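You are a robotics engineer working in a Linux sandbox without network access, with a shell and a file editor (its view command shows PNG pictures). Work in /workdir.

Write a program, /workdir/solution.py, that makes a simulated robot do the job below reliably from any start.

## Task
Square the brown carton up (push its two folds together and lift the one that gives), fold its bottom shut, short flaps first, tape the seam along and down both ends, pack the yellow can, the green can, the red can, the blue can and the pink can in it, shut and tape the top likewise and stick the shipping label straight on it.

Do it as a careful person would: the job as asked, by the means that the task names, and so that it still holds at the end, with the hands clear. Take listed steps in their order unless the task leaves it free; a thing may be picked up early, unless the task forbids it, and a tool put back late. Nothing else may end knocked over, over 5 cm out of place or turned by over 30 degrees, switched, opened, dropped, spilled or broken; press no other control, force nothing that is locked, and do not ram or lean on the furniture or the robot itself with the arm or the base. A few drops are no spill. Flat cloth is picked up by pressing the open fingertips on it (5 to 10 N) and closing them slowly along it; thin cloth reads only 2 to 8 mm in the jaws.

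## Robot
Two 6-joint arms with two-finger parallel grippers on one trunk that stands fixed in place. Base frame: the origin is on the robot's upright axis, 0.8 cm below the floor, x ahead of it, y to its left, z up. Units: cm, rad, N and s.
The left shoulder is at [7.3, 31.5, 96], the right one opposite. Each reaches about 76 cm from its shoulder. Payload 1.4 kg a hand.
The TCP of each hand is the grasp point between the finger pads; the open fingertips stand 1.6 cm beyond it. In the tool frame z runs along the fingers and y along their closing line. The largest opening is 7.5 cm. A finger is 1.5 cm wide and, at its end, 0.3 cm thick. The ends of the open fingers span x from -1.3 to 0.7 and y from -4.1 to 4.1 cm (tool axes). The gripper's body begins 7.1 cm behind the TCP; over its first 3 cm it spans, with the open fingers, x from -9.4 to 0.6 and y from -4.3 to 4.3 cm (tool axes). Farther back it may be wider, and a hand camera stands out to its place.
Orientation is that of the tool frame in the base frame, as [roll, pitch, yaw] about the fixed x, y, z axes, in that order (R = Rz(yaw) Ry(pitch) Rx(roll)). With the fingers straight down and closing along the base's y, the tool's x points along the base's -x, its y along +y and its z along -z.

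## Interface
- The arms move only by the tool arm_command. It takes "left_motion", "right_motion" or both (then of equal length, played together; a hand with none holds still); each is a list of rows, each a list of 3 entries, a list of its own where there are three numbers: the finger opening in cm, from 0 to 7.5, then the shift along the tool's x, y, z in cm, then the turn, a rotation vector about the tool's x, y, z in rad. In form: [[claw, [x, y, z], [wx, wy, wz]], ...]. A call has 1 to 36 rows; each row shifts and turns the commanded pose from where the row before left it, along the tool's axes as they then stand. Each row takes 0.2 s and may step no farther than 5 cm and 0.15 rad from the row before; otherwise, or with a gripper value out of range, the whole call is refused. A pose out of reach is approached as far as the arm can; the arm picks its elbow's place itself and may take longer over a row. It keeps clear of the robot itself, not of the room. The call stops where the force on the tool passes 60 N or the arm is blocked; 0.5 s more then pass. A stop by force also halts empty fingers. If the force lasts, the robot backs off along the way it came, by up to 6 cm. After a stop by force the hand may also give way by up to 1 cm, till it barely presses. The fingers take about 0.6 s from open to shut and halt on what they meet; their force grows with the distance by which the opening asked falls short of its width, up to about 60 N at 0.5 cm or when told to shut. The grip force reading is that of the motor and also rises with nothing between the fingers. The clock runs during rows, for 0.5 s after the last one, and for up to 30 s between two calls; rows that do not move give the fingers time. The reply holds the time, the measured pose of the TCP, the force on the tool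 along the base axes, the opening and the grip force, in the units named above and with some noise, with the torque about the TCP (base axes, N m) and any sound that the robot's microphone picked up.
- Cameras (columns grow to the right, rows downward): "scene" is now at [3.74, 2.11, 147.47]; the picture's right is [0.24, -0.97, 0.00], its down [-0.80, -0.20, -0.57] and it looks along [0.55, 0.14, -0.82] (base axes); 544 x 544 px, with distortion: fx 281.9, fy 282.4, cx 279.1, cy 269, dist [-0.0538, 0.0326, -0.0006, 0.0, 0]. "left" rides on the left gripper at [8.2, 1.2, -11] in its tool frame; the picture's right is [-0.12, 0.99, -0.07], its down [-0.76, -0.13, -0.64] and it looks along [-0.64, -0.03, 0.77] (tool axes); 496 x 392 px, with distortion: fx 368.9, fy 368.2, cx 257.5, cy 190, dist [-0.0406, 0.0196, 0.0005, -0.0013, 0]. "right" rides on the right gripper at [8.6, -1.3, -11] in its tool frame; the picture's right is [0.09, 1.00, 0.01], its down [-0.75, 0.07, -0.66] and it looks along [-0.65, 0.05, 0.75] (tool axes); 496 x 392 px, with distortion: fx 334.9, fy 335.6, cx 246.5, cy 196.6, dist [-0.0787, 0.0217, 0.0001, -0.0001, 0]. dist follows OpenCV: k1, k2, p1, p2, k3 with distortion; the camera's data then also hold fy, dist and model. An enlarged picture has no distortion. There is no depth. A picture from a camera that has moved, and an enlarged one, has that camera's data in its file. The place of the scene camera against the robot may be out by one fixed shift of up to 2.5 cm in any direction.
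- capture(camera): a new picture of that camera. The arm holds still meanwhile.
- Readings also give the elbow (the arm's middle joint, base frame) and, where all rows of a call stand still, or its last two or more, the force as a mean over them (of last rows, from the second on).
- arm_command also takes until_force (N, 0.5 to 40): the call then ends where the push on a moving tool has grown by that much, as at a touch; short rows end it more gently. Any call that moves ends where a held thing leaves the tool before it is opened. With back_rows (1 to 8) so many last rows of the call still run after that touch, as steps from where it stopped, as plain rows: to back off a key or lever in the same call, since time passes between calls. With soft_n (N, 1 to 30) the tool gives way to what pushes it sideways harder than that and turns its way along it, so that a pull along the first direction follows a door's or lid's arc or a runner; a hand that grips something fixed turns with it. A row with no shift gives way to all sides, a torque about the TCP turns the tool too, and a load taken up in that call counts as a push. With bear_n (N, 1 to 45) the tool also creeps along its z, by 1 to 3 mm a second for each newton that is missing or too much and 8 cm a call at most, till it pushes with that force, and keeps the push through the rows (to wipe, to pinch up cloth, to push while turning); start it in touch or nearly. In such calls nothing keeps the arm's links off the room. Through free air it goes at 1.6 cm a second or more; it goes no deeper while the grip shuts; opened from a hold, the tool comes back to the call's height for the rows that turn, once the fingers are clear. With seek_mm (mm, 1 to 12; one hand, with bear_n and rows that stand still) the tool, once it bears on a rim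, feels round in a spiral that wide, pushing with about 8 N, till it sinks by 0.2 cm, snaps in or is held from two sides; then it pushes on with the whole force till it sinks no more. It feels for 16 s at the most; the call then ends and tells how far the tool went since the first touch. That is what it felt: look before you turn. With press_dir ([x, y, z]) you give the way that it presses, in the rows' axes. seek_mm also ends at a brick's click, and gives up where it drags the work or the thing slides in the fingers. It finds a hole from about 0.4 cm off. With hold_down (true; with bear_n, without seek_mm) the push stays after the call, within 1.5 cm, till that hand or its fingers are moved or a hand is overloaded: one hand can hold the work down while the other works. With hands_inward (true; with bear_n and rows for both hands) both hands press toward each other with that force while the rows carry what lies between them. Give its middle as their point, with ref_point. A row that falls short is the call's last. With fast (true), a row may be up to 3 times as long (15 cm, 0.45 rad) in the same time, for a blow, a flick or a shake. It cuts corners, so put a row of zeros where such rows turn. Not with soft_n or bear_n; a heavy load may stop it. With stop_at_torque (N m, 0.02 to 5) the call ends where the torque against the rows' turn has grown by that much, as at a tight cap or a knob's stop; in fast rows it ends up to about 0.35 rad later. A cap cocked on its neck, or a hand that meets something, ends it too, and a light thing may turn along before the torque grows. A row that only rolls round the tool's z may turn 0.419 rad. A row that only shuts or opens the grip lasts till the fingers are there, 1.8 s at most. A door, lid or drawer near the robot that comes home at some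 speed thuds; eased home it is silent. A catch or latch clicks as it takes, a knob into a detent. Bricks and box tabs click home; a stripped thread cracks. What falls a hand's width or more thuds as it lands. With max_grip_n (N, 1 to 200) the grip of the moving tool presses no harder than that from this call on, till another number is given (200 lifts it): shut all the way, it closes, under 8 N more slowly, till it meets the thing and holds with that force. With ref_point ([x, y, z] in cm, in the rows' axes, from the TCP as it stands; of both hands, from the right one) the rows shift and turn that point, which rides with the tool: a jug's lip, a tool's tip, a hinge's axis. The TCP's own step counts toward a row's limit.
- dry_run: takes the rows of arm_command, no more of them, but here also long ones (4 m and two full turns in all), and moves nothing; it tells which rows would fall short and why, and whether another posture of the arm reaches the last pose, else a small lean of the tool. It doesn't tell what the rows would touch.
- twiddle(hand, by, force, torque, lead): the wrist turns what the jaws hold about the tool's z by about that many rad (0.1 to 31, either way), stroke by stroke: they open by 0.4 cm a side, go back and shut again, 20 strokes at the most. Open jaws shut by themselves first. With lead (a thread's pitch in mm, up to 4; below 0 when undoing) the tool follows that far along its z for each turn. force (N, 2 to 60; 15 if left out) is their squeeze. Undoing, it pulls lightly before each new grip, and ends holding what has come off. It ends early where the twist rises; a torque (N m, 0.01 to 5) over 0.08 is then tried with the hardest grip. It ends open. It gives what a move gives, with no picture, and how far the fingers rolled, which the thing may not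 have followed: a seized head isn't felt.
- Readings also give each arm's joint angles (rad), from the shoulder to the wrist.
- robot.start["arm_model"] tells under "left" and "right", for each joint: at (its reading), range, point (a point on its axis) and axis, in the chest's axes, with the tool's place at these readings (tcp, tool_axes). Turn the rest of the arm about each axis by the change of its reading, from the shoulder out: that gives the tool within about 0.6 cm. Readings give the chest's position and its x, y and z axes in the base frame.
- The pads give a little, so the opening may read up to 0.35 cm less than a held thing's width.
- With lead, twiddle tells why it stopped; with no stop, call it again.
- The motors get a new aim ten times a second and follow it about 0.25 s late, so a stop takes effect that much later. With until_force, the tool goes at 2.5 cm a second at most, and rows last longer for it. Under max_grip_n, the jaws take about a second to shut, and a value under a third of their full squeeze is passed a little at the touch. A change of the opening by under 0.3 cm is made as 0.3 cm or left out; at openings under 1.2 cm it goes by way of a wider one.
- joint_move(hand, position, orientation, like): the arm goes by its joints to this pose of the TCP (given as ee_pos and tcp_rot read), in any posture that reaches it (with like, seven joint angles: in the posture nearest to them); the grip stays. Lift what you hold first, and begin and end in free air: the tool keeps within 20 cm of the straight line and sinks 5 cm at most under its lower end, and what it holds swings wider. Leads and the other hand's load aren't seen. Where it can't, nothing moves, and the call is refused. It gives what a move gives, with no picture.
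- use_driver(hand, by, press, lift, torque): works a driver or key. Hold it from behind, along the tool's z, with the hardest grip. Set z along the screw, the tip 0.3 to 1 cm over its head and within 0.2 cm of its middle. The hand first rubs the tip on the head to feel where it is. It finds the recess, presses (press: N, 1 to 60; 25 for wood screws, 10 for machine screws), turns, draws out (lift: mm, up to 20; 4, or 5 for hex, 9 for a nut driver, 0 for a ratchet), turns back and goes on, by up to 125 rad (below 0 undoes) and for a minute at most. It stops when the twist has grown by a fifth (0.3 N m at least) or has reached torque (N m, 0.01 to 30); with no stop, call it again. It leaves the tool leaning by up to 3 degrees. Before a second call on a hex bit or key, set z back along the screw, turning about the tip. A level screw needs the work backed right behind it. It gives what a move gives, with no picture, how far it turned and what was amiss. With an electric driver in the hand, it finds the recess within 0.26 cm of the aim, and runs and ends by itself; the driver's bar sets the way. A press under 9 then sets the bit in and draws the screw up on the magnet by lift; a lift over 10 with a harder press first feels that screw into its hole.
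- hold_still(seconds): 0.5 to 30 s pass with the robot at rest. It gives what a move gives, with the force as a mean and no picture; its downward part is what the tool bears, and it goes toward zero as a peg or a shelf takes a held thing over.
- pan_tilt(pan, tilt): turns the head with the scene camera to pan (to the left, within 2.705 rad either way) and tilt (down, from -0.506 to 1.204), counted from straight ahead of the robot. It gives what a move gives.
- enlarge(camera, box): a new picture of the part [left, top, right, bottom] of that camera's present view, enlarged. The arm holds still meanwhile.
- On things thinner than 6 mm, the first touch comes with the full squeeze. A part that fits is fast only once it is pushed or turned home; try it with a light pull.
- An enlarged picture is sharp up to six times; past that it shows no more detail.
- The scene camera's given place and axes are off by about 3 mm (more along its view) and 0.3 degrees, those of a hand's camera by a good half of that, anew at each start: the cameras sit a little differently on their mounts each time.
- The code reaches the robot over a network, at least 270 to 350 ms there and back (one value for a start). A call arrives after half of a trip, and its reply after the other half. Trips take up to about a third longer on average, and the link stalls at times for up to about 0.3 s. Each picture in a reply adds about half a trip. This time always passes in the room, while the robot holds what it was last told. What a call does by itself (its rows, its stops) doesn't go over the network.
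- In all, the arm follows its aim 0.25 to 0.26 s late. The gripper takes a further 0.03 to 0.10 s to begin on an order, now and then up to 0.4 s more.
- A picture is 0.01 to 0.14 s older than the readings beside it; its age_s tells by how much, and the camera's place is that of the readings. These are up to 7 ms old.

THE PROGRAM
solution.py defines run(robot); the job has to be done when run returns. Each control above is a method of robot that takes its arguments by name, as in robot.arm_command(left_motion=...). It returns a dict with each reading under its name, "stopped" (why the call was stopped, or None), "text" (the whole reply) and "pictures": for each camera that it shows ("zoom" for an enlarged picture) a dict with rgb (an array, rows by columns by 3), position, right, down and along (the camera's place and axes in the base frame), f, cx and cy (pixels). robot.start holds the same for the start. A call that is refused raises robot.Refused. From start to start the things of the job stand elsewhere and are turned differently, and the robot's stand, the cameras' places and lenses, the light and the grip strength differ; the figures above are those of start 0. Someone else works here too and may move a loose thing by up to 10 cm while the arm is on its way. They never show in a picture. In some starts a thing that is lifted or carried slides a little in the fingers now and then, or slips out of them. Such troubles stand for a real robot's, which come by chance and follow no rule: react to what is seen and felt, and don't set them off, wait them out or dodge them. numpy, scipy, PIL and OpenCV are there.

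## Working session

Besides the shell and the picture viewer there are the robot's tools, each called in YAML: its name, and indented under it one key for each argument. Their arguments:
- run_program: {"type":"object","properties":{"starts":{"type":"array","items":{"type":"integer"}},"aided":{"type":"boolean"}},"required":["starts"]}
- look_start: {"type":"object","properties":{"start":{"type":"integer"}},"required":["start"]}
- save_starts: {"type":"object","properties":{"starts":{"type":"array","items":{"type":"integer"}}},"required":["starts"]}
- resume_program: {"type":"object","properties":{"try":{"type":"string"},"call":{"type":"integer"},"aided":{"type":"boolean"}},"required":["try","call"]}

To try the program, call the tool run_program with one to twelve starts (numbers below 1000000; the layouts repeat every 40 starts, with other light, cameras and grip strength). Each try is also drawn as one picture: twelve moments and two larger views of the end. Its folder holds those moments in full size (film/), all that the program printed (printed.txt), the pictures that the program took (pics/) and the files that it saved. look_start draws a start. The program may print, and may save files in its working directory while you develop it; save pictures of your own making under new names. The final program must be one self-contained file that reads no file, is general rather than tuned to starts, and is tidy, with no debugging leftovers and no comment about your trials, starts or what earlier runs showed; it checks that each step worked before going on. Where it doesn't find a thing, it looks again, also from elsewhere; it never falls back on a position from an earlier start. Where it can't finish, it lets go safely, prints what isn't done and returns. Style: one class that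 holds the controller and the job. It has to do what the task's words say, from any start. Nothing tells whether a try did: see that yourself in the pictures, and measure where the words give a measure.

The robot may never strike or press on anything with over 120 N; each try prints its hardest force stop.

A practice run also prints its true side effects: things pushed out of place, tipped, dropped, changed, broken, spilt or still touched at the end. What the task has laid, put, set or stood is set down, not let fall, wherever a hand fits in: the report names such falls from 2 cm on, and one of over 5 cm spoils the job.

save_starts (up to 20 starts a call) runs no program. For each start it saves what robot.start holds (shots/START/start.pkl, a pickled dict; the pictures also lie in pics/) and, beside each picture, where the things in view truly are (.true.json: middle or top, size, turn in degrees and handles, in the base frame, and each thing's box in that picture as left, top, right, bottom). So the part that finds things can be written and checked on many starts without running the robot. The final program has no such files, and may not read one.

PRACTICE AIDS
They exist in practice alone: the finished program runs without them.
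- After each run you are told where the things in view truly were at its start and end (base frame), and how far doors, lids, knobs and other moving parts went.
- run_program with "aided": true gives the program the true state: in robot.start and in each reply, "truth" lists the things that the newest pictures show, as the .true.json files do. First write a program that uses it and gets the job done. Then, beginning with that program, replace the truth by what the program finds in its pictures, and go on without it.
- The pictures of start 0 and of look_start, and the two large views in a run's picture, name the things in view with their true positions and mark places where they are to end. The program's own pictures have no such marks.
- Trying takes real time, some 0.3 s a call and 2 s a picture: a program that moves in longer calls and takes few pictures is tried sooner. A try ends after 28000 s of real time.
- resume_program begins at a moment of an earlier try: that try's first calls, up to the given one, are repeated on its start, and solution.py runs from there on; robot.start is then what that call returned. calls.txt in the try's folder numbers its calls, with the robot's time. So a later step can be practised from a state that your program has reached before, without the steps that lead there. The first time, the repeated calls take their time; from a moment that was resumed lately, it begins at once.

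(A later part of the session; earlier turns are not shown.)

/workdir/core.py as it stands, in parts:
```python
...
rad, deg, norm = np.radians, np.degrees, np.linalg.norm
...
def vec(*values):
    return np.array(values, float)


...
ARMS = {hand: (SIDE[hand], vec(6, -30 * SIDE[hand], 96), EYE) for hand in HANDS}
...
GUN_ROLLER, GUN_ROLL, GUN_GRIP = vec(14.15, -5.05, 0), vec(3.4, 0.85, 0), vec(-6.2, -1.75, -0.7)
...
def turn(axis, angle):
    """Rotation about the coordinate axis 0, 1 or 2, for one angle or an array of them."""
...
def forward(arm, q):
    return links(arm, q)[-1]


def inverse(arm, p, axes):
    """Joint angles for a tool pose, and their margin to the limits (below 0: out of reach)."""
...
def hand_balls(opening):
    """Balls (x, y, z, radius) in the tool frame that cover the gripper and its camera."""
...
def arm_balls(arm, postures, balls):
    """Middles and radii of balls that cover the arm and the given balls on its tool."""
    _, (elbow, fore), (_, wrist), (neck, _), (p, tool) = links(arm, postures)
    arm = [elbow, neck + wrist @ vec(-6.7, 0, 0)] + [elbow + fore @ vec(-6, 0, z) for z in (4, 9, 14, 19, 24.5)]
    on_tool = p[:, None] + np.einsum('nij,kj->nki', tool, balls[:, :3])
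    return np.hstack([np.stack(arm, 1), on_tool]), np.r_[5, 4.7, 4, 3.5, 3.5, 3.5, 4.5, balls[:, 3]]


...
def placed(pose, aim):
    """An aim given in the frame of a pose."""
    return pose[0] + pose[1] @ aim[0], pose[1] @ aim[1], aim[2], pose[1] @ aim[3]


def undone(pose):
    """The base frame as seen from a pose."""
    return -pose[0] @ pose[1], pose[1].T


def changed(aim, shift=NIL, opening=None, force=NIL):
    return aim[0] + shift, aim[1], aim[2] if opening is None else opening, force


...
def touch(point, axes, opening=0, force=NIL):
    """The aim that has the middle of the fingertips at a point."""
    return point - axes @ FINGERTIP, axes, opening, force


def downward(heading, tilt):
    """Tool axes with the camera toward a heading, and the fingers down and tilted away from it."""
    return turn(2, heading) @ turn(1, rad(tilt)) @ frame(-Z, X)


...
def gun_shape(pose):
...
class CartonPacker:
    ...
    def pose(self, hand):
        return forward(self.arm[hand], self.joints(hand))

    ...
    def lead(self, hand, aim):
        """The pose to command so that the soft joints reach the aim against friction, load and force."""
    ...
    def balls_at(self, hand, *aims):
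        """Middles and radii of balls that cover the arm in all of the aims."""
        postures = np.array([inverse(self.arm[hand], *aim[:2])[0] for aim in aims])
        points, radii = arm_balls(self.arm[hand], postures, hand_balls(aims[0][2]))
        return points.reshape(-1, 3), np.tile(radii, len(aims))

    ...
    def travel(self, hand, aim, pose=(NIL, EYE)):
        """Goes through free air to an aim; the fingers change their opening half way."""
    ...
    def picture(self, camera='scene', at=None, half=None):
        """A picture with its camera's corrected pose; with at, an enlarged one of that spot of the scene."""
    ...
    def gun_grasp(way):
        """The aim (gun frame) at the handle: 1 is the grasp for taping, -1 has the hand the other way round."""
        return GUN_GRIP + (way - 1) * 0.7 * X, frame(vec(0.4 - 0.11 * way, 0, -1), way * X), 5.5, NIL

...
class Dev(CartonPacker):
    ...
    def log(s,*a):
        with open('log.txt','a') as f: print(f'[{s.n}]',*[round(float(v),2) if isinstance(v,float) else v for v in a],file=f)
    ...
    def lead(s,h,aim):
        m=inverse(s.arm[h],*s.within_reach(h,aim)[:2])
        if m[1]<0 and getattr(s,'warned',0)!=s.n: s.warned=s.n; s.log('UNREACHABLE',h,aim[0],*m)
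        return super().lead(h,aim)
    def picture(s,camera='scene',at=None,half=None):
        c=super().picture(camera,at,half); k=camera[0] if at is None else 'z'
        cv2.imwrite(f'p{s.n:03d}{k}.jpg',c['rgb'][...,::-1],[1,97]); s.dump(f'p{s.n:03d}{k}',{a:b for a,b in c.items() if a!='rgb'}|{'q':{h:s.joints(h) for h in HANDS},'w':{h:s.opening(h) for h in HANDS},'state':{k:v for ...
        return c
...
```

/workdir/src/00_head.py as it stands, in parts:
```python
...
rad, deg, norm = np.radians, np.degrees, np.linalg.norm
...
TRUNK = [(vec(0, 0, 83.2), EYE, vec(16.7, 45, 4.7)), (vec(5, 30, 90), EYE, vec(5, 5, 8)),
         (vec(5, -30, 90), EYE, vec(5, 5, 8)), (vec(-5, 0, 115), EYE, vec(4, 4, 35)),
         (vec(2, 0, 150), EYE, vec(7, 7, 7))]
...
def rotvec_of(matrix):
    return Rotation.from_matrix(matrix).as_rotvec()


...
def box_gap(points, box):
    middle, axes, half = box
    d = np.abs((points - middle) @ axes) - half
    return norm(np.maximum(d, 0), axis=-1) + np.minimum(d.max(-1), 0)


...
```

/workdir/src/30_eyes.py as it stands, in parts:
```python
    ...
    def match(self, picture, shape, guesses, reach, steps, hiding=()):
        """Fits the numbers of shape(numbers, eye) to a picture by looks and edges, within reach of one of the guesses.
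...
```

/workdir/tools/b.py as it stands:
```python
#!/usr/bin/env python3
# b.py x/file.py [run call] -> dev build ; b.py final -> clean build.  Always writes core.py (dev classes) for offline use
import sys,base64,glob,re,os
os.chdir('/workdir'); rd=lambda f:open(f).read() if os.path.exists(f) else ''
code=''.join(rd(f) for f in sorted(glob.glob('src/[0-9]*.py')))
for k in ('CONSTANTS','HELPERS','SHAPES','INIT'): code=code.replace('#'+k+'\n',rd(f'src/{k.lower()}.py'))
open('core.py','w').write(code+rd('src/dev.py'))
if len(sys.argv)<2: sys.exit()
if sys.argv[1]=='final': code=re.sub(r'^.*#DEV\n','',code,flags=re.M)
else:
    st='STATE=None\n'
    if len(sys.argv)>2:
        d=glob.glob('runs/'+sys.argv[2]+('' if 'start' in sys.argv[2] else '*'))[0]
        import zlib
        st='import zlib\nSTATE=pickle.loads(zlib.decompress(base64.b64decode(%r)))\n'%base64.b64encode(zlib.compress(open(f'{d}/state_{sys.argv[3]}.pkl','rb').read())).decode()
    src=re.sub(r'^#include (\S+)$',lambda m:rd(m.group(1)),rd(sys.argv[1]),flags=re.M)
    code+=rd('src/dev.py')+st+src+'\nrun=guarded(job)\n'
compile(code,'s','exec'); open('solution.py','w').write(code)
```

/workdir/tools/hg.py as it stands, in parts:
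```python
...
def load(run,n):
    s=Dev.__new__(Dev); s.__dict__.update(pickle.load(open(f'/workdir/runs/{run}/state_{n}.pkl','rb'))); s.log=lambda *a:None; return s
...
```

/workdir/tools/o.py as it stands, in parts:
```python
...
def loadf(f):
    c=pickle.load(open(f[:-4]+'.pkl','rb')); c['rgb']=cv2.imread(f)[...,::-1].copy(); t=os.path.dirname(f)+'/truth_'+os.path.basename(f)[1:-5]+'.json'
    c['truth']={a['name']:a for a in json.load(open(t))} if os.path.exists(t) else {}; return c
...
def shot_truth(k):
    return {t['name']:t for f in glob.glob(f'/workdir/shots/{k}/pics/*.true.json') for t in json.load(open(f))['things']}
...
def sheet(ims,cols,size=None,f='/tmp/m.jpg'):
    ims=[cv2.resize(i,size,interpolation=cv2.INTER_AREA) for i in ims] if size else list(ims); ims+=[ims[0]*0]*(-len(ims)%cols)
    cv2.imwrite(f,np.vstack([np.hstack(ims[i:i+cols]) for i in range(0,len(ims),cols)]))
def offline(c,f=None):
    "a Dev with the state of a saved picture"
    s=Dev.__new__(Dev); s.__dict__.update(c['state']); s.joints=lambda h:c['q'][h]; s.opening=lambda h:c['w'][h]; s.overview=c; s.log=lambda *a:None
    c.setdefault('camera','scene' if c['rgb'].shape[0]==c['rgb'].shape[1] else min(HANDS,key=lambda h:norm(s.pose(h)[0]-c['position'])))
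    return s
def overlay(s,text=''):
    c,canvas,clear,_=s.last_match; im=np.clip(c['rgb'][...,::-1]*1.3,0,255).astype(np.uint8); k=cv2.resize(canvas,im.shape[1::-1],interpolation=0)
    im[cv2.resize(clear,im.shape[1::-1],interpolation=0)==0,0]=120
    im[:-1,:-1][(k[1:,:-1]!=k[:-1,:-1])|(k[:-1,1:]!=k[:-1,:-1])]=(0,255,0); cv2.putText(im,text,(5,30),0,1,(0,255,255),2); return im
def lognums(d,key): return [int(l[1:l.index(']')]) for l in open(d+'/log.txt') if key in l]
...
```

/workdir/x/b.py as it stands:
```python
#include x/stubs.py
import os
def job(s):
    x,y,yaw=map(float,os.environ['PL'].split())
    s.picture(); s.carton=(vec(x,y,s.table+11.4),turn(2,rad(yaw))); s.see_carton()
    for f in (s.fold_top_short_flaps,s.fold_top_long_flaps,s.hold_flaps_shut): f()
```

View /tmp/m.jpg

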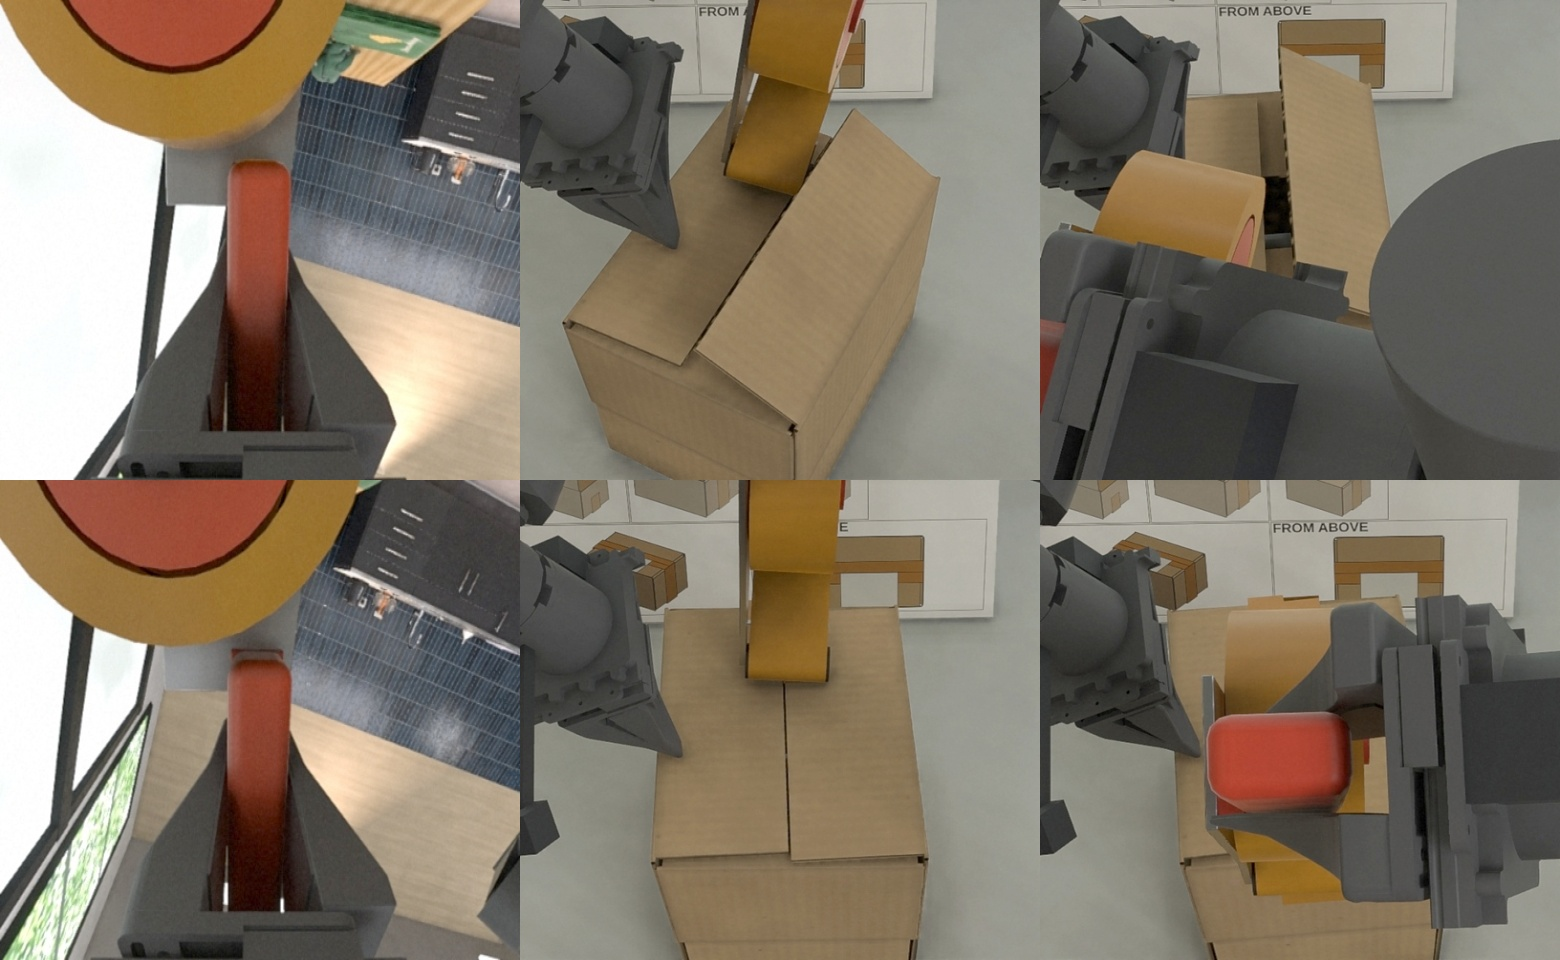

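```bash
cd /workdir && rm -f /tmp/m.jpg && cat > /tmp/a.py <<'E'
import sys; sys.path.insert(0,"/workdir/tools"); from o import *
ims=[]
for d in sorted(glob.glob('runs/089*')+glob.glob('runs/095*')+glob.glob('runs/084*')):
  for f in sorted(glob.glob(d+'/p[2-9]??r.jpg')):
    c=loadf(f); h=c['state']['held']['right']
    if not h or 'grasp' not in h: continue
    s=offline(c); c['camera']='right'; tool=s.read_pose if 0 else None
    q=c['q']['right']; T=forward(s.arm['right'],q); g=s.gun_grasp(1)
    def gun(x):
        p,A=undone((g[0]+vec(x[4],0,x[5]),turn(1,x[3])@g[1])); return T[0]+T[1]@p,T[1]@A
    guess=np.r_[gun(np.zeros(6))[0],0,0,0]
    x,sh=s.match(c,lambda x,eye:gun_shape(gun(x)),[guess],0,np.diag([0,0,0,0.1,1,0]))
    print(f[5:],round(deg(x[3]),1),x[4:].round(2),round(sh,2))
    if '130' in f or len(ims)<4 and '095' in f: ims.append(overlay(s,f[14:]))
sheet(ims[:6],3)
E
python3 /tmp/a.py; grep -n "def picture" -A32 src/20_calib.py
```

```text
084_start46/p207r.jpg 0.5 [-0.4  0. ] 0.89
089_start81/p276r.jpg 0.5 [0. 0.] 0.9
089_start83/p250r.jpg 3.0 [0. 0.] 0.86
089_start84/p252r.jpg -1.6 [-0.03  0.  ] 0.91
089_start88/p359r.jpg 3.4 [0. 0.] 0.91
089_start95/p288r.jpg 0.9 [0. 0.] 0.86
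089_start97/p256r.jpg 2.8 [0. 0.] 0.87
095_start121/p247r.jpg 0.7 [0. 0.] 0.81
095_start123/p251r.jpg 3.5 [0. 0.] 0.89
095_start123/p466r.jpg 1.9 [0. 0.] 0.89
095_start124/p223r.jpg -3.0 [0. 0.] 0.79
095_start124/p465r.jpg -3.6 [0. 0.] 0.76
095_start127/p226r.jpg 3.0 [0.4 0. ] 0.88
095_start130/p268r.jpg -2.5 [-0.4  0. ] 0.92
095_start130/p325r.jpg 3.2 [0. 0.] 0.94
095_start131/p267r.jpg 1.4 [-0.4  0. ] 0.77
095_start147/p244r.jpg -1.3 [-0.03  0.  ] 0.89
095_start147/p493r.jpg 0.0 [-0.12  0.  ] 0.89
095_start148/p235r.jpg -1.1 [-0.15  0.  ] 0.9
4:    def picture(self, camera='scene', at=None, half=None):
5-        """A picture with its camera's corrected pose; with at, an enlarged one of that spot of the scene."""
6-        if at is None:
7-            raw = self.call('capture', camera=camera)['pictures'][camera]
8-        else:
9-            size = self.overview['rgb'].shape[0]
10-            r = min(size / 2, half * self.overview['focus'][0] / ((at - self.overview['position'])
11-                                                                  @ self.overview['axes'][:, 2]))
12-            u = np.clip(project(self.overview, at), r, size - r)
13-            raw = self.call('enlarge', camera=camera, box=[int(v) for v in np.r_[u - r, u + r]])['pictures']['zoom']
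14-        position, axes = vec(*raw['position']), frame(vec(*raw['along']), vec(*raw['right']))
15-        if camera == 'scene':
16-            position, axes = position + self.camera_offset[:3], rotation(self.camera_offset[3:]) @ axes
17-        else:
18-            (read_p, read_axes), (p, true_axes) = self.read_pose(camera), self.pose(camera)
19-            correction = true_axes @ read_axes.T
20-            position, axes = p + correction @ (position - read_p), correction @ axes
21-        return {'rgb': np.asarray(raw['rgb'], np.uint8), 'position': position, 'axes': axes,
22-                'focus': vec(raw['f'], raw.get('fy', raw['f'])), 'centre': vec(raw['cx'], raw['cy']),
23-                'k': raw.get('dist', (0, 0)), 'camera': camera}
24-
25-    @staticmethod
26-    def features(picture):
27-        grey = cv2.normalize(cv2.cvtColor(picture['rgb'], cv2.COLOR_RGB2GRAY), None, 0, 255, cv2.NORM_MINMAX)
28-        points, looks = cv2.SIFT_create(1500, contrastThreshold=0.03).detectAndCompute(grey, None)
29-        return np.array([point.pt for point in points]), looks
30-
31-    def find_leaflet(self):
32-        """The rough middle of the leaflet: where the table holds the most print."""
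33-        points = on_level(self.overview, self.features(self.overview)[0], 85)
34-        points = points[(points[:, 0] > 45) & (norm(points[:, :2], axis=1) < 105)]
35-        near = norm(points[:, None] - points, axis=-1) < 18
36-        return points[near[near.sum(1).argmax()]].mean(0)
```

View /tmp/m.jpg

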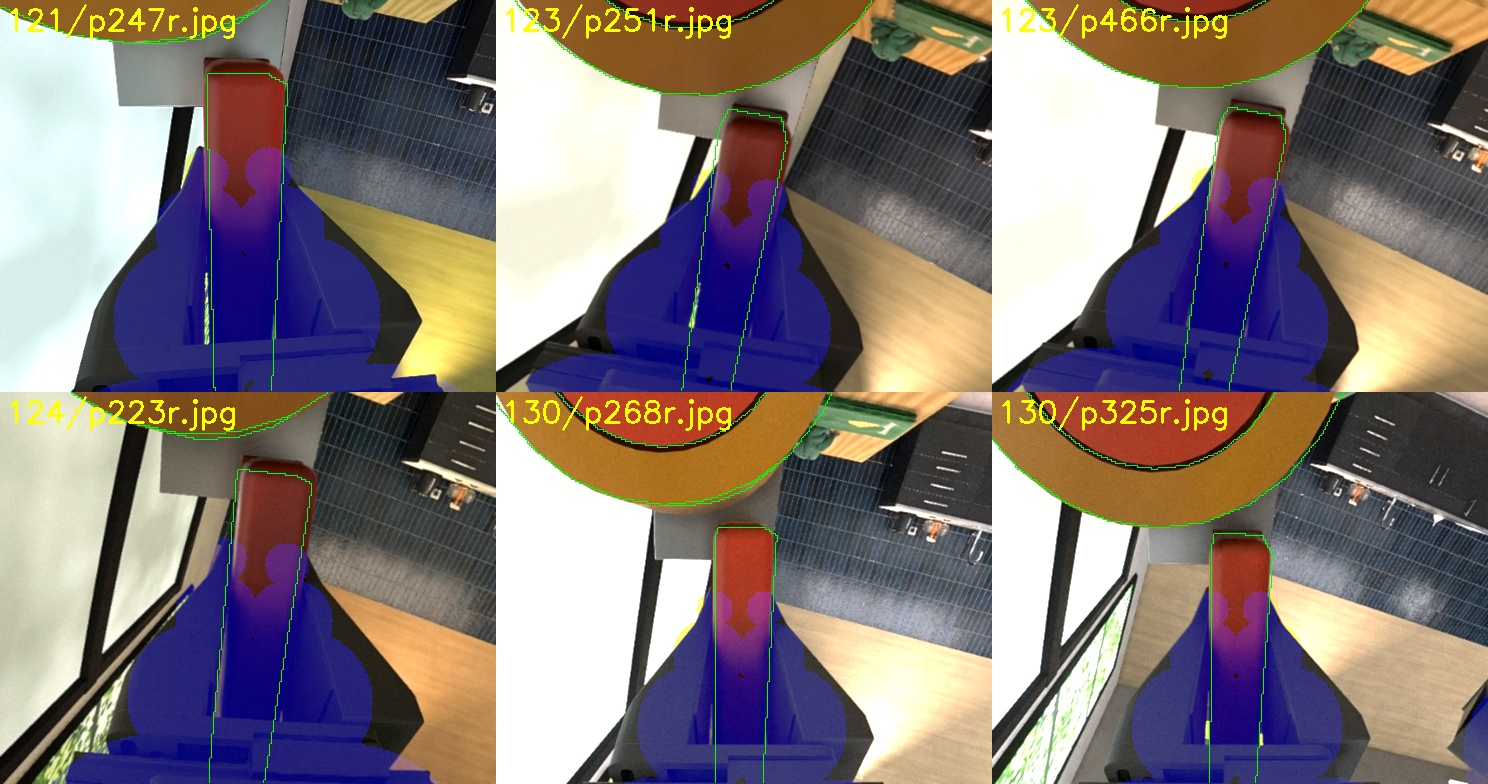

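```bash
cd /workdir && rm -f /tmp/m.jpg && cat > /tmp/a.py <<'E'
import sys; sys.path.insert(0,"/workdir/tools"); from o import *
ims=[]
for d in sorted(glob.glob('runs/089*')+glob.glob('runs/095*')):
  for n in lognums(d,'hold2'):
    f=d+'/p%03dz.jpg'%n; c=loadf(f); s=offline(c)
    T=s.pose('right'); g=s.gun_grasp(1)
    def gun(x):
        p,A=undone((g[0]+vec(x[4],0,x[5]),turn(1,x[3])@g[1])); return T[0]+T[1]@p,T[1]@A
    guess=np.r_[gun(np.zeros(6))[0],0,0,0]; s.held['right']=None
    x,sh=s.match(c,lambda x,eye:gun_shape(gun(x))[:4],[guess],0,np.diag([0,0,0,0.1,1,0]))
    p,A=gun(x); print(f[5:],round(deg(x[3]),1),x[4].round(2),round(sh,2),((p+A@GUN_ROLLER-s.carton[0])@s.carton[1]).round(1))
    if '095' in f: ims.append(overlay(s,f[14:17])[:330,100:450])
sheet(ims[:12],4)
G=[]
for k in range(40):
    t=shot_truth(k).get('red tape gun')
    if t: G.append((round((vec(*t['centre'])+turn(2,rad(t['yaw']))@GUN_GRIP)[0],1),k,t['yaw']))
print([(float(a),b,c) for a,b,c in sorted(G)[:9]],len(G))
E
python3 /tmp/a.py; cat > x/dry.py <<'E'
def job(s):
    s.overview=s.picture()
    s.travel('right',touch(vec(33,-33,92),downward(-np.pi/2,0),4))
    def rows(h,poses):
        p,A=s.commanded[h]; R=[]
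        for q,B,w,_ in poses: R.append([float(w),((q-p)@A).tolist(),rotvec_of(A.T@B).tolist()]); p,A=q,B
        return R
    for yaw,y,w,roll in product((-88,-110,-65),(-37,-45),(5.5,4),(0,10,20)):
        g=changed(s.gun_grasp(1),opening=w); g=(g[0],turn(0,-rad(roll))@g[1],*g[2:]); o=[]
        for z in (0,3,6):
            a=[placed((vec(x,y,77+z),turn(2,rad(yaw))),g) for x in (33,15)]
            t=s.robot.dry_run(right_motion=rows('right',a))['text']; m=re.search(r'row 2: (.*?); short by ([\d.]+)',t)
            b=changed(a[1],float(m[2])*X) if m else a[1]; P,r=s.balls_at('right',b); gp=np.array([box_gap(P,B)-r for B in TRUNK])
            o.append(f"{b[0][0]:.1f} {m[1][-4:] if m else t[:30]} {gp.min():.1f} {[int(v) for v in np.unravel_index(gp.argmin(),gp.shape)]} |")
        s.log(yaw,y,w,roll,*o)
E
python3 tools/b.py x/dry.py; grep -n "^TRUNK" -A3 src/00_head.py
```

```text
089_start81/p292z.jpg 0.2 -2.19 0.87 [ 5.5 -0.1 -1. ]
089_start83/p264z.jpg 1.2 -0.39 0.89 [ 5.1 -0.8  0.6]
089_start84/p267z.jpg 0.0 -2.0 0.91 [ 5.5  0.1 -0.8]
089_start88/p372z.jpg 0.0 -0.28 0.88 [ 5.  -0.2  0.7]
089_start95/p304z.jpg -1.6 -1.98 0.88 [ 5.9  0.5 -0.9]
089_start97/p270z.jpg 0.0 0.31 0.87 [ 5.2 -0.1  1. ]
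095_start121/p261z.jpg 0.3 -2.07 0.9 [ 5.1 -0.3 -0.8]
095_start123/p265z.jpg 2.3 0.43 0.83 [ 5.5 -1.   1.2]
095_start123/p480z.jpg 0.9 -1.38 0.9 [ 5.4 -0.5 -0.7]
095_start124/p238z.jpg -2.3 0.0 0.89 [5.5 0.8 1.2]
095_start124/p481z.jpg 0.2 -0.8 0.86 [5.5 0.  0.2]
095_start127/p239z.jpg 3.0 -1.0 0.9 [ 5.2 -1.1  0.1]
095_start130/p284z.jpg -6.9 0.0 0.94 [4.3 2.3 1.6]
095_start130/p337z.jpg 0.0 -1.88 0.99 [ 4.  -0.4 -0.7]
095_start131/p282z.jpg -0.3 -2.3 0.91 [ 4.6 -0.  -0.6]
095_start147/p260z.jpg 0.0 -1.82 0.87 [ 5.8 -0.2 -0.3]
095_start147/p508z.jpg 0.0 -1.6 0.89 [ 5.6  0.1 -0.4]
095_start148/p248z.jpg 0.0 -1.79 0.88 [ 4.9 -0.3 -0.4]
[(22.7, 19, -88.0), (26.7, 32, -102.0), (26.8, 10, -87.0), (27.6, 34, -67.0), (28.3, 5, -80.0), (29.6, 12, -82.0), (31.9, 14, -94.0), (32.5, 8, -88.0), (33.0, 18, -100.0)] 20
41:TRUNK = [(vec(0, 0, 83.2), EYE, vec(16.7, 45, 4.7)), (vec(5, 30, 90), EYE, vec(5, 5, 8)),
42-         (vec(5, -30, 90), EYE, vec(5, 5, 8)), (vec(-5, 0, 115), EYE, vec(4, 4, 35)),
43-         (vec(2, 0, 150), EYE, vec(7, 7, 7))]
44-#CONSTANTS
```

View /tmp/m.jpg

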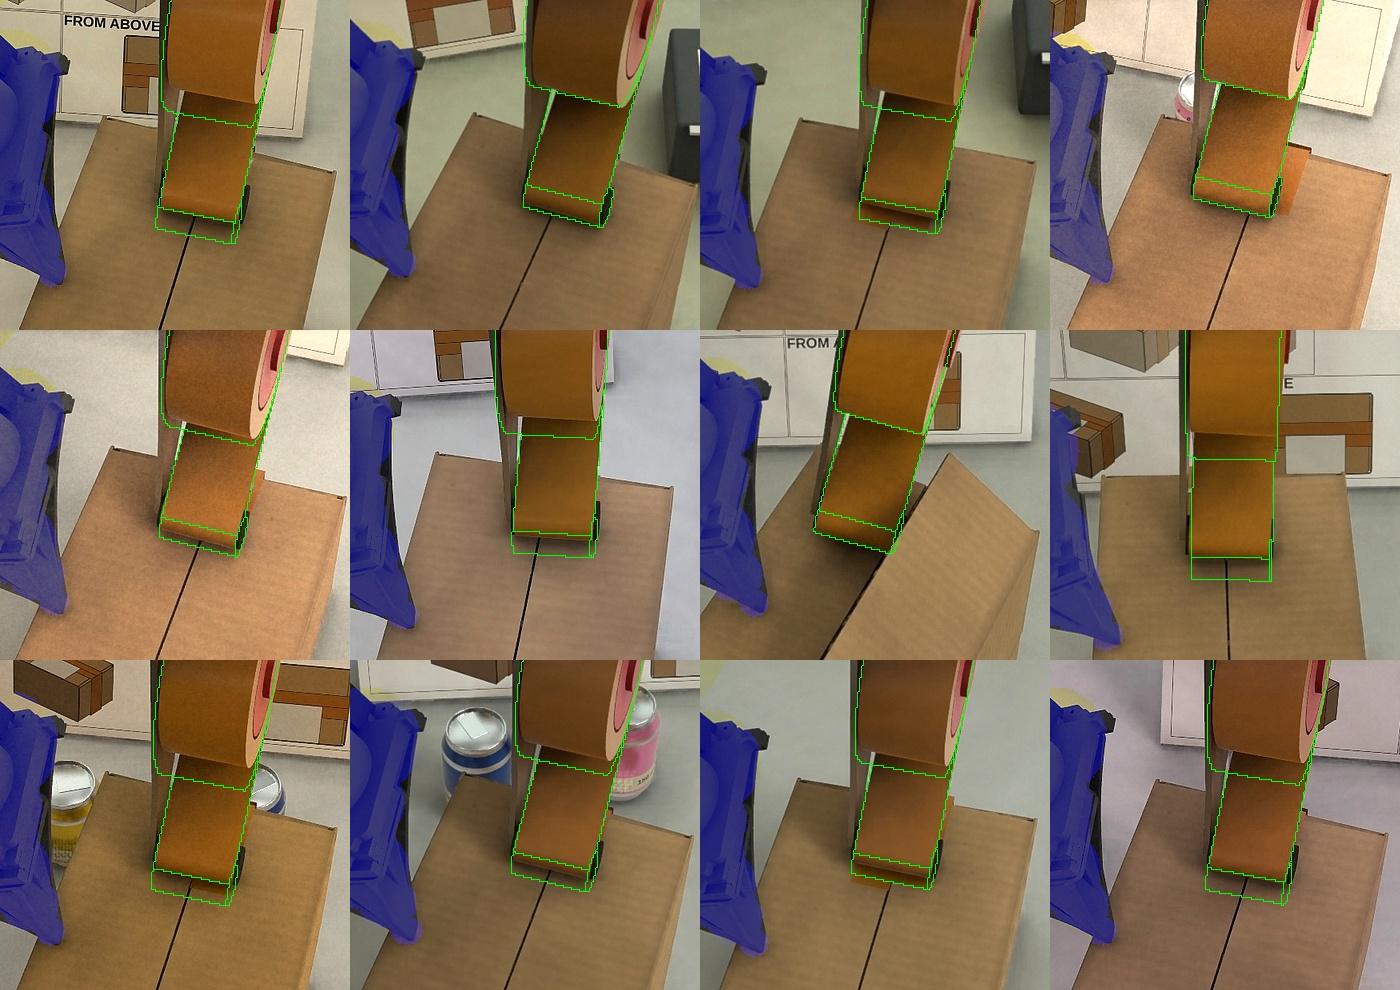

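run_program:
  starts: [18]
  aided: true

```text
start 18: the program ran to its end; ended at 41 s after 110 calls; force stops 0; side effects: none; picture: runs/098_start18/film.png
truly, at the start (base frame, cm): brown carton middle [42.5, 0.7, 73.6], turned -96.0 degrees; yellow can middle [58.5, 15.8, 77.7], turned 12.0 degrees; brown carton inside top [37.6, 1.2, 81.3], turned -96.0 degrees; green can middle [29.7, 30.5, 77.7], turned 168.0 degrees; red can middle [50.8, 28.5, 77.7], turned -164.0 degrees; blue can middle [43.2, 36.8, 77.7], turned 90.0 degrees; pink can middle [58.2, 24.2, 77.7], turned -165.0 degrees; shipping label middle [49.8, -45.8, 80.9], turned -96.0 degrees; red tape gun middle [33.6, -42.0, 76.3], turned -100.0 degrees; label feeder middle [52.3, -46.0, 77.2], turned -96.0 degrees; brown carton right bottom flap middle [31.7, -16.3, 73.9], turned to -0.0 degrees (shut 90.0, open 0.0); brown carton right wall middle [40.7, -17.2, 73.9], turned to 2.0 degrees (shut 90.0, open 0.0); brown carton back bottom flap middle [31.6, -13.2, 74.5], turned to 0.0 degrees (shut 90.0, open 0.0); brown carton back wall middle [41.0, -14.2, 74.5], turned to 178.0 degrees (shut 90.0, open 0.0); brown carton right top flap middle [49.6, -18.1, 73.9], turned to -0.0 degrees (shut 90.0, open 0.0); brown carton back top flap middle [50.3, -15.2, 74.5], turned to 0.0 degrees (shut 90.0, open 0.0)
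truly, at the end (base frame, cm): brown carton middle [42.5, 0.7, 73.6], turned -96.0 degrees; yellow can middle [58.5, 15.8, 77.7], turned 12.0 degrees; brown carton inside top [37.6, 1.2, 81.3], turned -96.0 degrees; green can middle [29.7, 30.5, 77.7], turned 168.0 degrees; red can middle [50.8, 28.5, 77.7], turned -164.0 degrees; blue can middle [43.2, 36.8, 77.7], turned 90.0 degrees; pink can middle [58.2, 24.2, 77.7], turned -165.0 degrees; shipping label middle [49.8, -45.8, 80.9], turned -96.0 degrees; red tape gun middle [33.6, -42.0, 76.3], turned -100.0 degrees; brown carton right bottom flap middle [31.7, -16.3, 73.9], turned to -0.0 degrees (shut 90.0, open 0.0); brown carton right wall middle [40.7, -17.2, 73.9], turned to 2.0 degrees (shut 90.0, open 0.0); brown carton back bottom flap middle [31.6, -13.2, 74.5], turned to 0.0 degrees (shut 90.0, open 0.0); brown carton back wall middle [41.0, -14.2, 74.5], turned to 178.0 degrees (shut 90.0, open 0.0); label feeder middle [52.3, -46.0, 77.2], turned -96.0 degrees; brown carton right top flap middle [49.6, -18.1, 73.9], turned to -0.0 degrees (shut 90.0, open 0.0); brown carton back top flap middle [50.3, -15.2, 74.5], turned to 0.0 degrees (shut 90.0, open 0.0)
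truly, parts that move: brown carton right bottom flap turns from 90 (shut) to 0 (open) degrees: -0 at the start, -0 to -0 on the way, -0 at the end; brown carton right wall turns from 90 (shut) to 0 (open) degrees: 2 at the start, 2 to 2 on the way, 2 at the end; brown carton back bottom flap turns from 90 (shut) to 0 (open) degrees: 0 at the start, 0 to 0 on the way, 0 at the end; brown carton back wall turns from 90 (shut) to 0 (open) degrees: 178 at the start, 178 to 178 on the way, 178 at the end; brown carton right top flap turns from 90 (shut) to 0 (open) degrees: -0 at the start, -0 to -0 on the way, -0 at the end; brown carton back top flap turns from 90 (shut) to 0 (open) degrees: 0 at the start, 0 to 0 on the way, 0 at the end
```

```bash
cd /workdir && cut -c1-130 runs/098_start18/log.txt | sed 's/^\[[0-9]*\] //' | head -26; cat src/40_cans.py
```

```text
-88 -37 5.5 0 21.4 body -0.8 [0, 14] | 21.3 body -0.9 [0, 14] | 21.3 body -0.9 [0, 14] |
-88 -37 5.5 10 20.8 body -0.7 [0, 13] | 20.7 body -0.8 [0, 13] | 20.7 body -0.8 [0, 13] |
-88 -37 5.5 20 20.2 body -0.6 [0, 13] | 20.2 body -0.6 [0, 13] | 19.7 body -1.1 [0, 13] |
-88 -37 4 0 21.4 body -0.5 [0, 16] | 21.3 body -0.6 [0, 16] | 21.3 body -0.3 [0, 16] |
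-88 -37 4 10 20.8 body -0.0 [0, 13] | 20.7 body -0.1 [0, 13] | 20.7 body -0.1 [0, 13] |
-88 -37 4 20 20.2 body 0.1 [0, 13] | 20.2 body 0.1 [0, 13] | 19.7 body -0.4 [0, 13] |
-88 -45 5.5 0 21.4 body -0.8 [0, 14] | 21.4 body -0.8 [0, 14] | 21.3 body -0.9 [0, 14] |
-88 -45 5.5 10 20.8 body -0.7 [0, 13] | 20.8 body -0.7 [0, 13] | 20.7 body -0.8 [0, 13] |
-88 -45 5.5 20 20.2 body -0.6 [0, 13] | 20.2 body -0.6 [0, 13] | 19.7 body -1.1 [0, 13] |
-88 -45 4 0 21.4 body -0.5 [0, 16] | 21.4 body -0.5 [0, 16] | 21.3 body -0.3 [0, 16] |
-88 -45 4 10 20.8 body -0.0 [0, 13] | 20.8 body -0.0 [0, 13] | 20.7 body -0.1 [0, 13] |
-88 -45 4 20 20.2 body 0.1 [0, 13] | 20.2 body 0.1 [0, 13] | 19.7 body -0.4 [0, 13] |
-110 -37 5.5 0 20.4 body -0.6 [0, 13] | 20.4 body -0.6 [0, 13] | 19.8 body -1.2 [0, 13] |
-110 -37 5.5 10 19.5 body -0.8 [0, 13] | 19.5 body -0.9 [0, 11] | 19.2 body -1.2 [0, 11] |
-110 -37 5.5 20 18.5 body -1.4 [0, 12] | 19.1 body -1.3 [0, 11] | 19.2 body -1.2 [0, 11] |
-110 -37 4 0 20.4 body 0.1 [0, 13] | 20.4 body 0.1 [0, 13] | 19.8 body -0.5 [0, 13] |
-110 -37 4 10 19.5 body -0.2 [0, 13] | 19.5 body -0.2 [0, 11] | 19.2 body -0.5 [0, 11] |
-110 -37 4 20 18.5 body -0.7 [0, 12] | 19.1 body -0.6 [0, 11] | 19.2 body -0.5 [0, 11] |
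-110 -45 5.5 0 20.4 body -0.6 [0, 13] | 20.4 body -0.6 [0, 13] | 19.8 body -1.2 [0, 13] |
-110 -45 5.5 10 19.5 body -0.8 [0, 13] | 19.5 body -0.9 [0, 11] | 19.2 body -1.2 [0, 11] |
-110 -45 5.5 20 18.5 body -1.4 [0, 12] | 19.1 body -1.3 [0, 11] | 19.2 body -1.2 [0, 11] |
-110 -45 4 0 20.4 body 0.1 [0, 13] | 20.4 body 0.1 [0, 13] | 19.8 body -0.5 [0, 13] |
-110 -45 4 10 19.5 body -0.2 [0, 13] | 19.5 body -0.2 [0, 11] | 19.2 body -0.5 [0, 11] |
-110 -45 4 20 18.5 body -0.7 [0, 12] | 19.1 body -0.6 [0, 11] | 19.2 body -0.5 [0, 11] |
-65 -37 5.5 0 25.0 body -0.3 [0, 16] | 25.0 body -0.3 [0, 16] | 25.0 body -0.1 [0, 16] |
-65 -37 5.5 10 24.4 body 0.2 [0, 16] | 24.4 body 0.2 [0, 16] | 24.3 body 0.3 [0, 16] |

    # ------------------------------------------------------------------ cans

    def note_can(self, colour, top):
        half = vec(self.can_radius, self.can_radius, (top[2] - self.table) / 2)
        self.cans[colour], self.obstacles[colour] = top, (top - half[2] * Z, EYE, half)

    @staticmethod
    def at_can(top, heading, tilt, opening=7.5):
        """The aim with the finger pads just below the shoulder of an upright can."""
        axes = downward(heading, tilt)
        return top - (2.1 + tilt / 50) * Z - axes[:, 2], axes, opening, NIL

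    @staticmethod
    def before_can(aim):
        """The aim from which the hand's camera sees the can that it is about to grip."""
        return changed(aim, aim[1] @ vec(3, 0, -6) + 1.5 * Z)

    def can_grasp(self, hand, colour, top, tilts, lift=12):
        """The best tilt and aim for a can with its top at a point, or None."""
        choice = []
        for tilt in tilts:
            for heading in rad(np.arange(0, 360, 10)):
                aim = self.at_can(top, heading, tilt)
                margin = self.margin(hand, aim, changed(aim, lift * Z))
                if margin > 0.1:
                    gap = min(self.gaps(self.balls_at(hand, aim, self.before_can(aim)), colour).values())
                    choice += [(min(gap, 1.5) + 3 * min(margin, 0.5) - abs(tilt - 15) / 40, tilt, aim)] * int(gap > -0.3)
        return max(choice, key=lambda entry: entry[0])[1:] if choice else None

    def take_can(self, hand, colour, tilt):
        """Grips a can and gives the aim in which it was gripped."""
        for _ in range(4):
            top = self.cans[colour]
            grasp = self.can_grasp(hand, colour, top, [tilt]) or self.can_grasp(hand, colour, top, [tilt], 0)
            if grasp is None:
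                raise RuntimeError(f'the {colour} can is out of reach')
            self.travel(hand, self.before_can(grasp[1]))
            self.see_can(colour, hand)
            if norm(self.cans[colour] - top) < 1.5 and norm(self.tip(hand) - top) < 10:
                aim = changed(grasp[1], self.cans[colour] - top)
                self.move(**{hand: [changed(aim, 4.5 * Z), aim]})
                self.grip(0, hand)
                self.show('gripped', [hand])  #DEV
                if abs(self.opening(hand) - 2 * self.can_radius) < 0.8:
                    axis = (np.linspace(self.cans[colour], vec(*self.cans[colour][:2], self.table), 5) - aim[0]) @ aim[1]
                    self.held[hand] = {'name': f'{colour} can', 'from': aim, 'tip': axis[4], 'top': axis[0], 'weight': 2,
                                       'middle': axis[2], 'balls': np.c_[axis[1:4], [self.can_radius + 0.4] * 3]}
                    del self.obstacles[colour]
                    return aim
                self.grip(7.5, hand)
                self.nudge(hand, 7 * Z)
        raise RuntimeError(f'the {colour} can could not be gripped')

    def set_can_down(self, hand, colour, aim, opening):
        self.move(step=0.8, **{hand: [changed(aim, 1.2 * Z, 0), changed(aim, -0.1 * Z, 0, -2 * Z)]})
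        self.note_can(colour, aim[0] + aim[1] @ self.held[hand]['top'])
        self.held[hand] = None
        self.move(dwell=3, **{hand: changed(aim, opening=opening)})

    def shift_can(self, colour, zone=None):
        """Stands a can on a free spot outside a zone of balls, if possible where it can be gripped for packing.

        A can that only the right hand reaches is just brought within reach of the left one.
        """
        def tilts_at(hand, place, tilts=(0, 15, 30, 45, 55, 63)):
            return [tilt for tilt in tilts if self.can_grasp(hand, colour, place, [tilt], 3)]

        top = self.cans[colour]
        spots = np.array([(x, y, top[2]) for x in range(22, 68, 2) for y in range(-16, 70, 2)
                          if (y > 20 or x > 60) and self.inside_table((x, y)) > 6])
        boxes = [box for name, box in self.obstacles.items() if name not in (colour, 'table')]
        ways = np.linspace(top, spots, 25) * LEVEL + (self.table + 2.5) * Z
        room = np.min([box_gap(ways, box) for box in boxes], axis=0) - self.can_radius
        free, allowed = room.min(0) > np.minimum(room[0], 1) - 0.1, room[-1] > 2
        for depth in (0, 4, 8) if zone else ():
            allowed &= (norm(spots[:, None] - depth * Z - zone[0], axis=-1) - zone[1]).min(1) > self.can_radius + 2.5
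        cost = norm(spots - top, axis=1) + 25 * ~free + 10 * np.maximum(4.5 - room[-1], 0)
        distance = norm((spots - ARMS['left'][1]) * LEVEL, axis=1)
        for hand, reach, next_tilts in (('left', 44, SLOTS[colour][3:4]), ('left', 60, (15, 45, 55)), ('right', 62, (45, 55))):
            tilts = tilts_at(hand, top)
            for i in np.argsort(cost + 2 * np.maximum(distance - reach, 0)) if tilts else ():
                if allowed[i] and norm(spots[i] - top) > 3 and tilts_at('left', spots[i], next_tilts):
                    grasp = self.can_grasp(hand, colour, top, tilts_at(hand, spots[i], tilts), 3)
                    if grasp:
                        return self.carry_can(hand, colour, grasp[0], spots[i], free[i])
        raise RuntimeError(f'there is no free spot for the {colour} can')

    def carry_can(self, hand, colour, tilt, spot, way_free):
        """Takes a can to a spot, just above the table where the way is free."""
        top = self.cans[colour]
        start, end = self.take_can(hand, colour, tilt), self.can_grasp(hand, colour, spot, [tilt], 3)[1]
        postures = np.linspace(*(inverse(self.arm[hand], *aim[:2])[0] for aim in (start, end)), 9)
        way = [(start[0] + (end[0] - start[0]) * k / 8 + 1.8 * Z, downward(yaw_of(forward(self.arm[hand], q)), tilt), 0, NIL)
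               for k, q in enumerate(postures)]
        if way_free and norm(self.cans[colour] - top) < 1 and self.margin(hand, *way) > 0.05 \
                and min(self.gaps(self.balls_at(hand, start, *way)).values()) > -0.3:
            self.move(step=2.5, **{hand: way})
        else:
            self.nudge(hand, 11 * Z)
            self.travel(hand, changed(end, 11 * Z, 0))
        self.set_can_down(hand, colour, end, 7.5)
        self.nudge(hand, 7 * Z)
        if hand == 'right':
            self.park(hand)

    def pack_can(self, colour):
        def over_slot(rise, opening=0):
            """High up, the arm does not reach with its fingers straight down, so that the can goes in aslant."""
            high = np.interp(rise, (10, 20), (0, 1))
            top = vec(x, y, 2 * BOARD - HEIGHT + self.can_radius * np.sin(rad(lean))) + turn(0, -rad(lean)) @ Z * height
            slant = turn(1, -high * rad(max(20 - tilt, 0))) @ turn(0, -rad(lean))
            return placed((top * vec(1 - high / 2, 1 - high, 1) + rise * Z, slant),
                          self.at_can(NIL, rad(heading), tilt, opening))

        x, y, heading, tilt, lean = SLOTS[colour]
        for _ in range(2):
            if self.can_grasp('left', colour, self.cans[colour], [tilt]) is None:
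                self.shift_can(colour)
        self.take_can('left', colour, tilt)
        height, loose = self.cans[colour][2] - self.table, self.opening('left') + 0.9
        self.nudge('left', 11 * Z, 2.5)
        self.approach(left=lambda: over_slot(20.5))
        self.picture('left')  #DEV
        self.move(self.carton, left=[over_slot(rise) for rise in (20, 10)], step=2)
        self.move(self.carton, left=over_slot(2), step=1)
        self.snap('in', self.carton[0]); self.show('in', ['left'])  #DEV
        self.set_can_down('left', colour, placed(self.carton, over_slot(0)), loose)
        del self.obstacles[colour]
        self.show('set', ['left'])  #DEV
        self.move(self.carton, left=[over_slot(rise, loose) for rise in (1, 2, 3, 10, 15)], step=2)
        self.packed.append(colour)
```

```bash
cd /workdir && cat > /tmp/a.py <<'E'
import sys; sys.path.insert(0,"/workdir/tools"); from hg import *
for d in sorted(glob.glob('runs/095*')):
    n=lognums(d,'CHECKPOINT')[0]; s=load(d[5:],n); gun=(vec(24.6,-37.9,77),turn(2,rad(-88))); o=[]
    for roll,yaw in ((0,0),(15,0),(30,0),(15,-12)):
        g=s.gun_grasp(1); g=(g[0],turn(0,-rad(roll))@turn(2,rad(yaw))@g[1],*g[2:]); a=placed(gun,g); c=s.lead('right',a); c=s.lead('right',a)
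        P,r=arm_balls(ARMS['right'],inverse(ARMS['right'],*c)[0][None],hand_balls(5.5)); o.append((box_gap(P,TRUNK[0])-r).min())
    print(d[5:],(c[0]-a[0]).round(1),np.round(o,1))
E
python3 /tmp/a.py
```

```text
095_start120 [ 0.6  0.3 -0.5] [0.3 1.9 2.9 2.3]
095_start121 [-0.8 -0.   0.2] [-0.6  0.9  1.7  1.3]
095_start123 [-1.2 -0.2  0.2] [-0.7  0.7  1.4  1.2]
095_start124 [-0.7  0.3 -0.1] [-0.5  0.9  1.7  1.4]
095_start127 [-0.9 -0.3  0.6] [-0.6  0.9  1.5  1.4]
095_start130 [ 0.3  0.2 -0.3] [0.5 1.9 2.8 2.4]
095_start131 [-0.6  0.3 -0.5] [-0.5  0.9  1.8  1.4]
095_start139 [0.6 0.1 0.2] [0.1 1.7 2.9 2.3]
095_start147 [-0.2 -0.2  1. ] [-0.   1.7  2.1  2. ]
095_start148 [-0.5 -0.2  0.1] [-0.4  1.2  2.   1.7]
```

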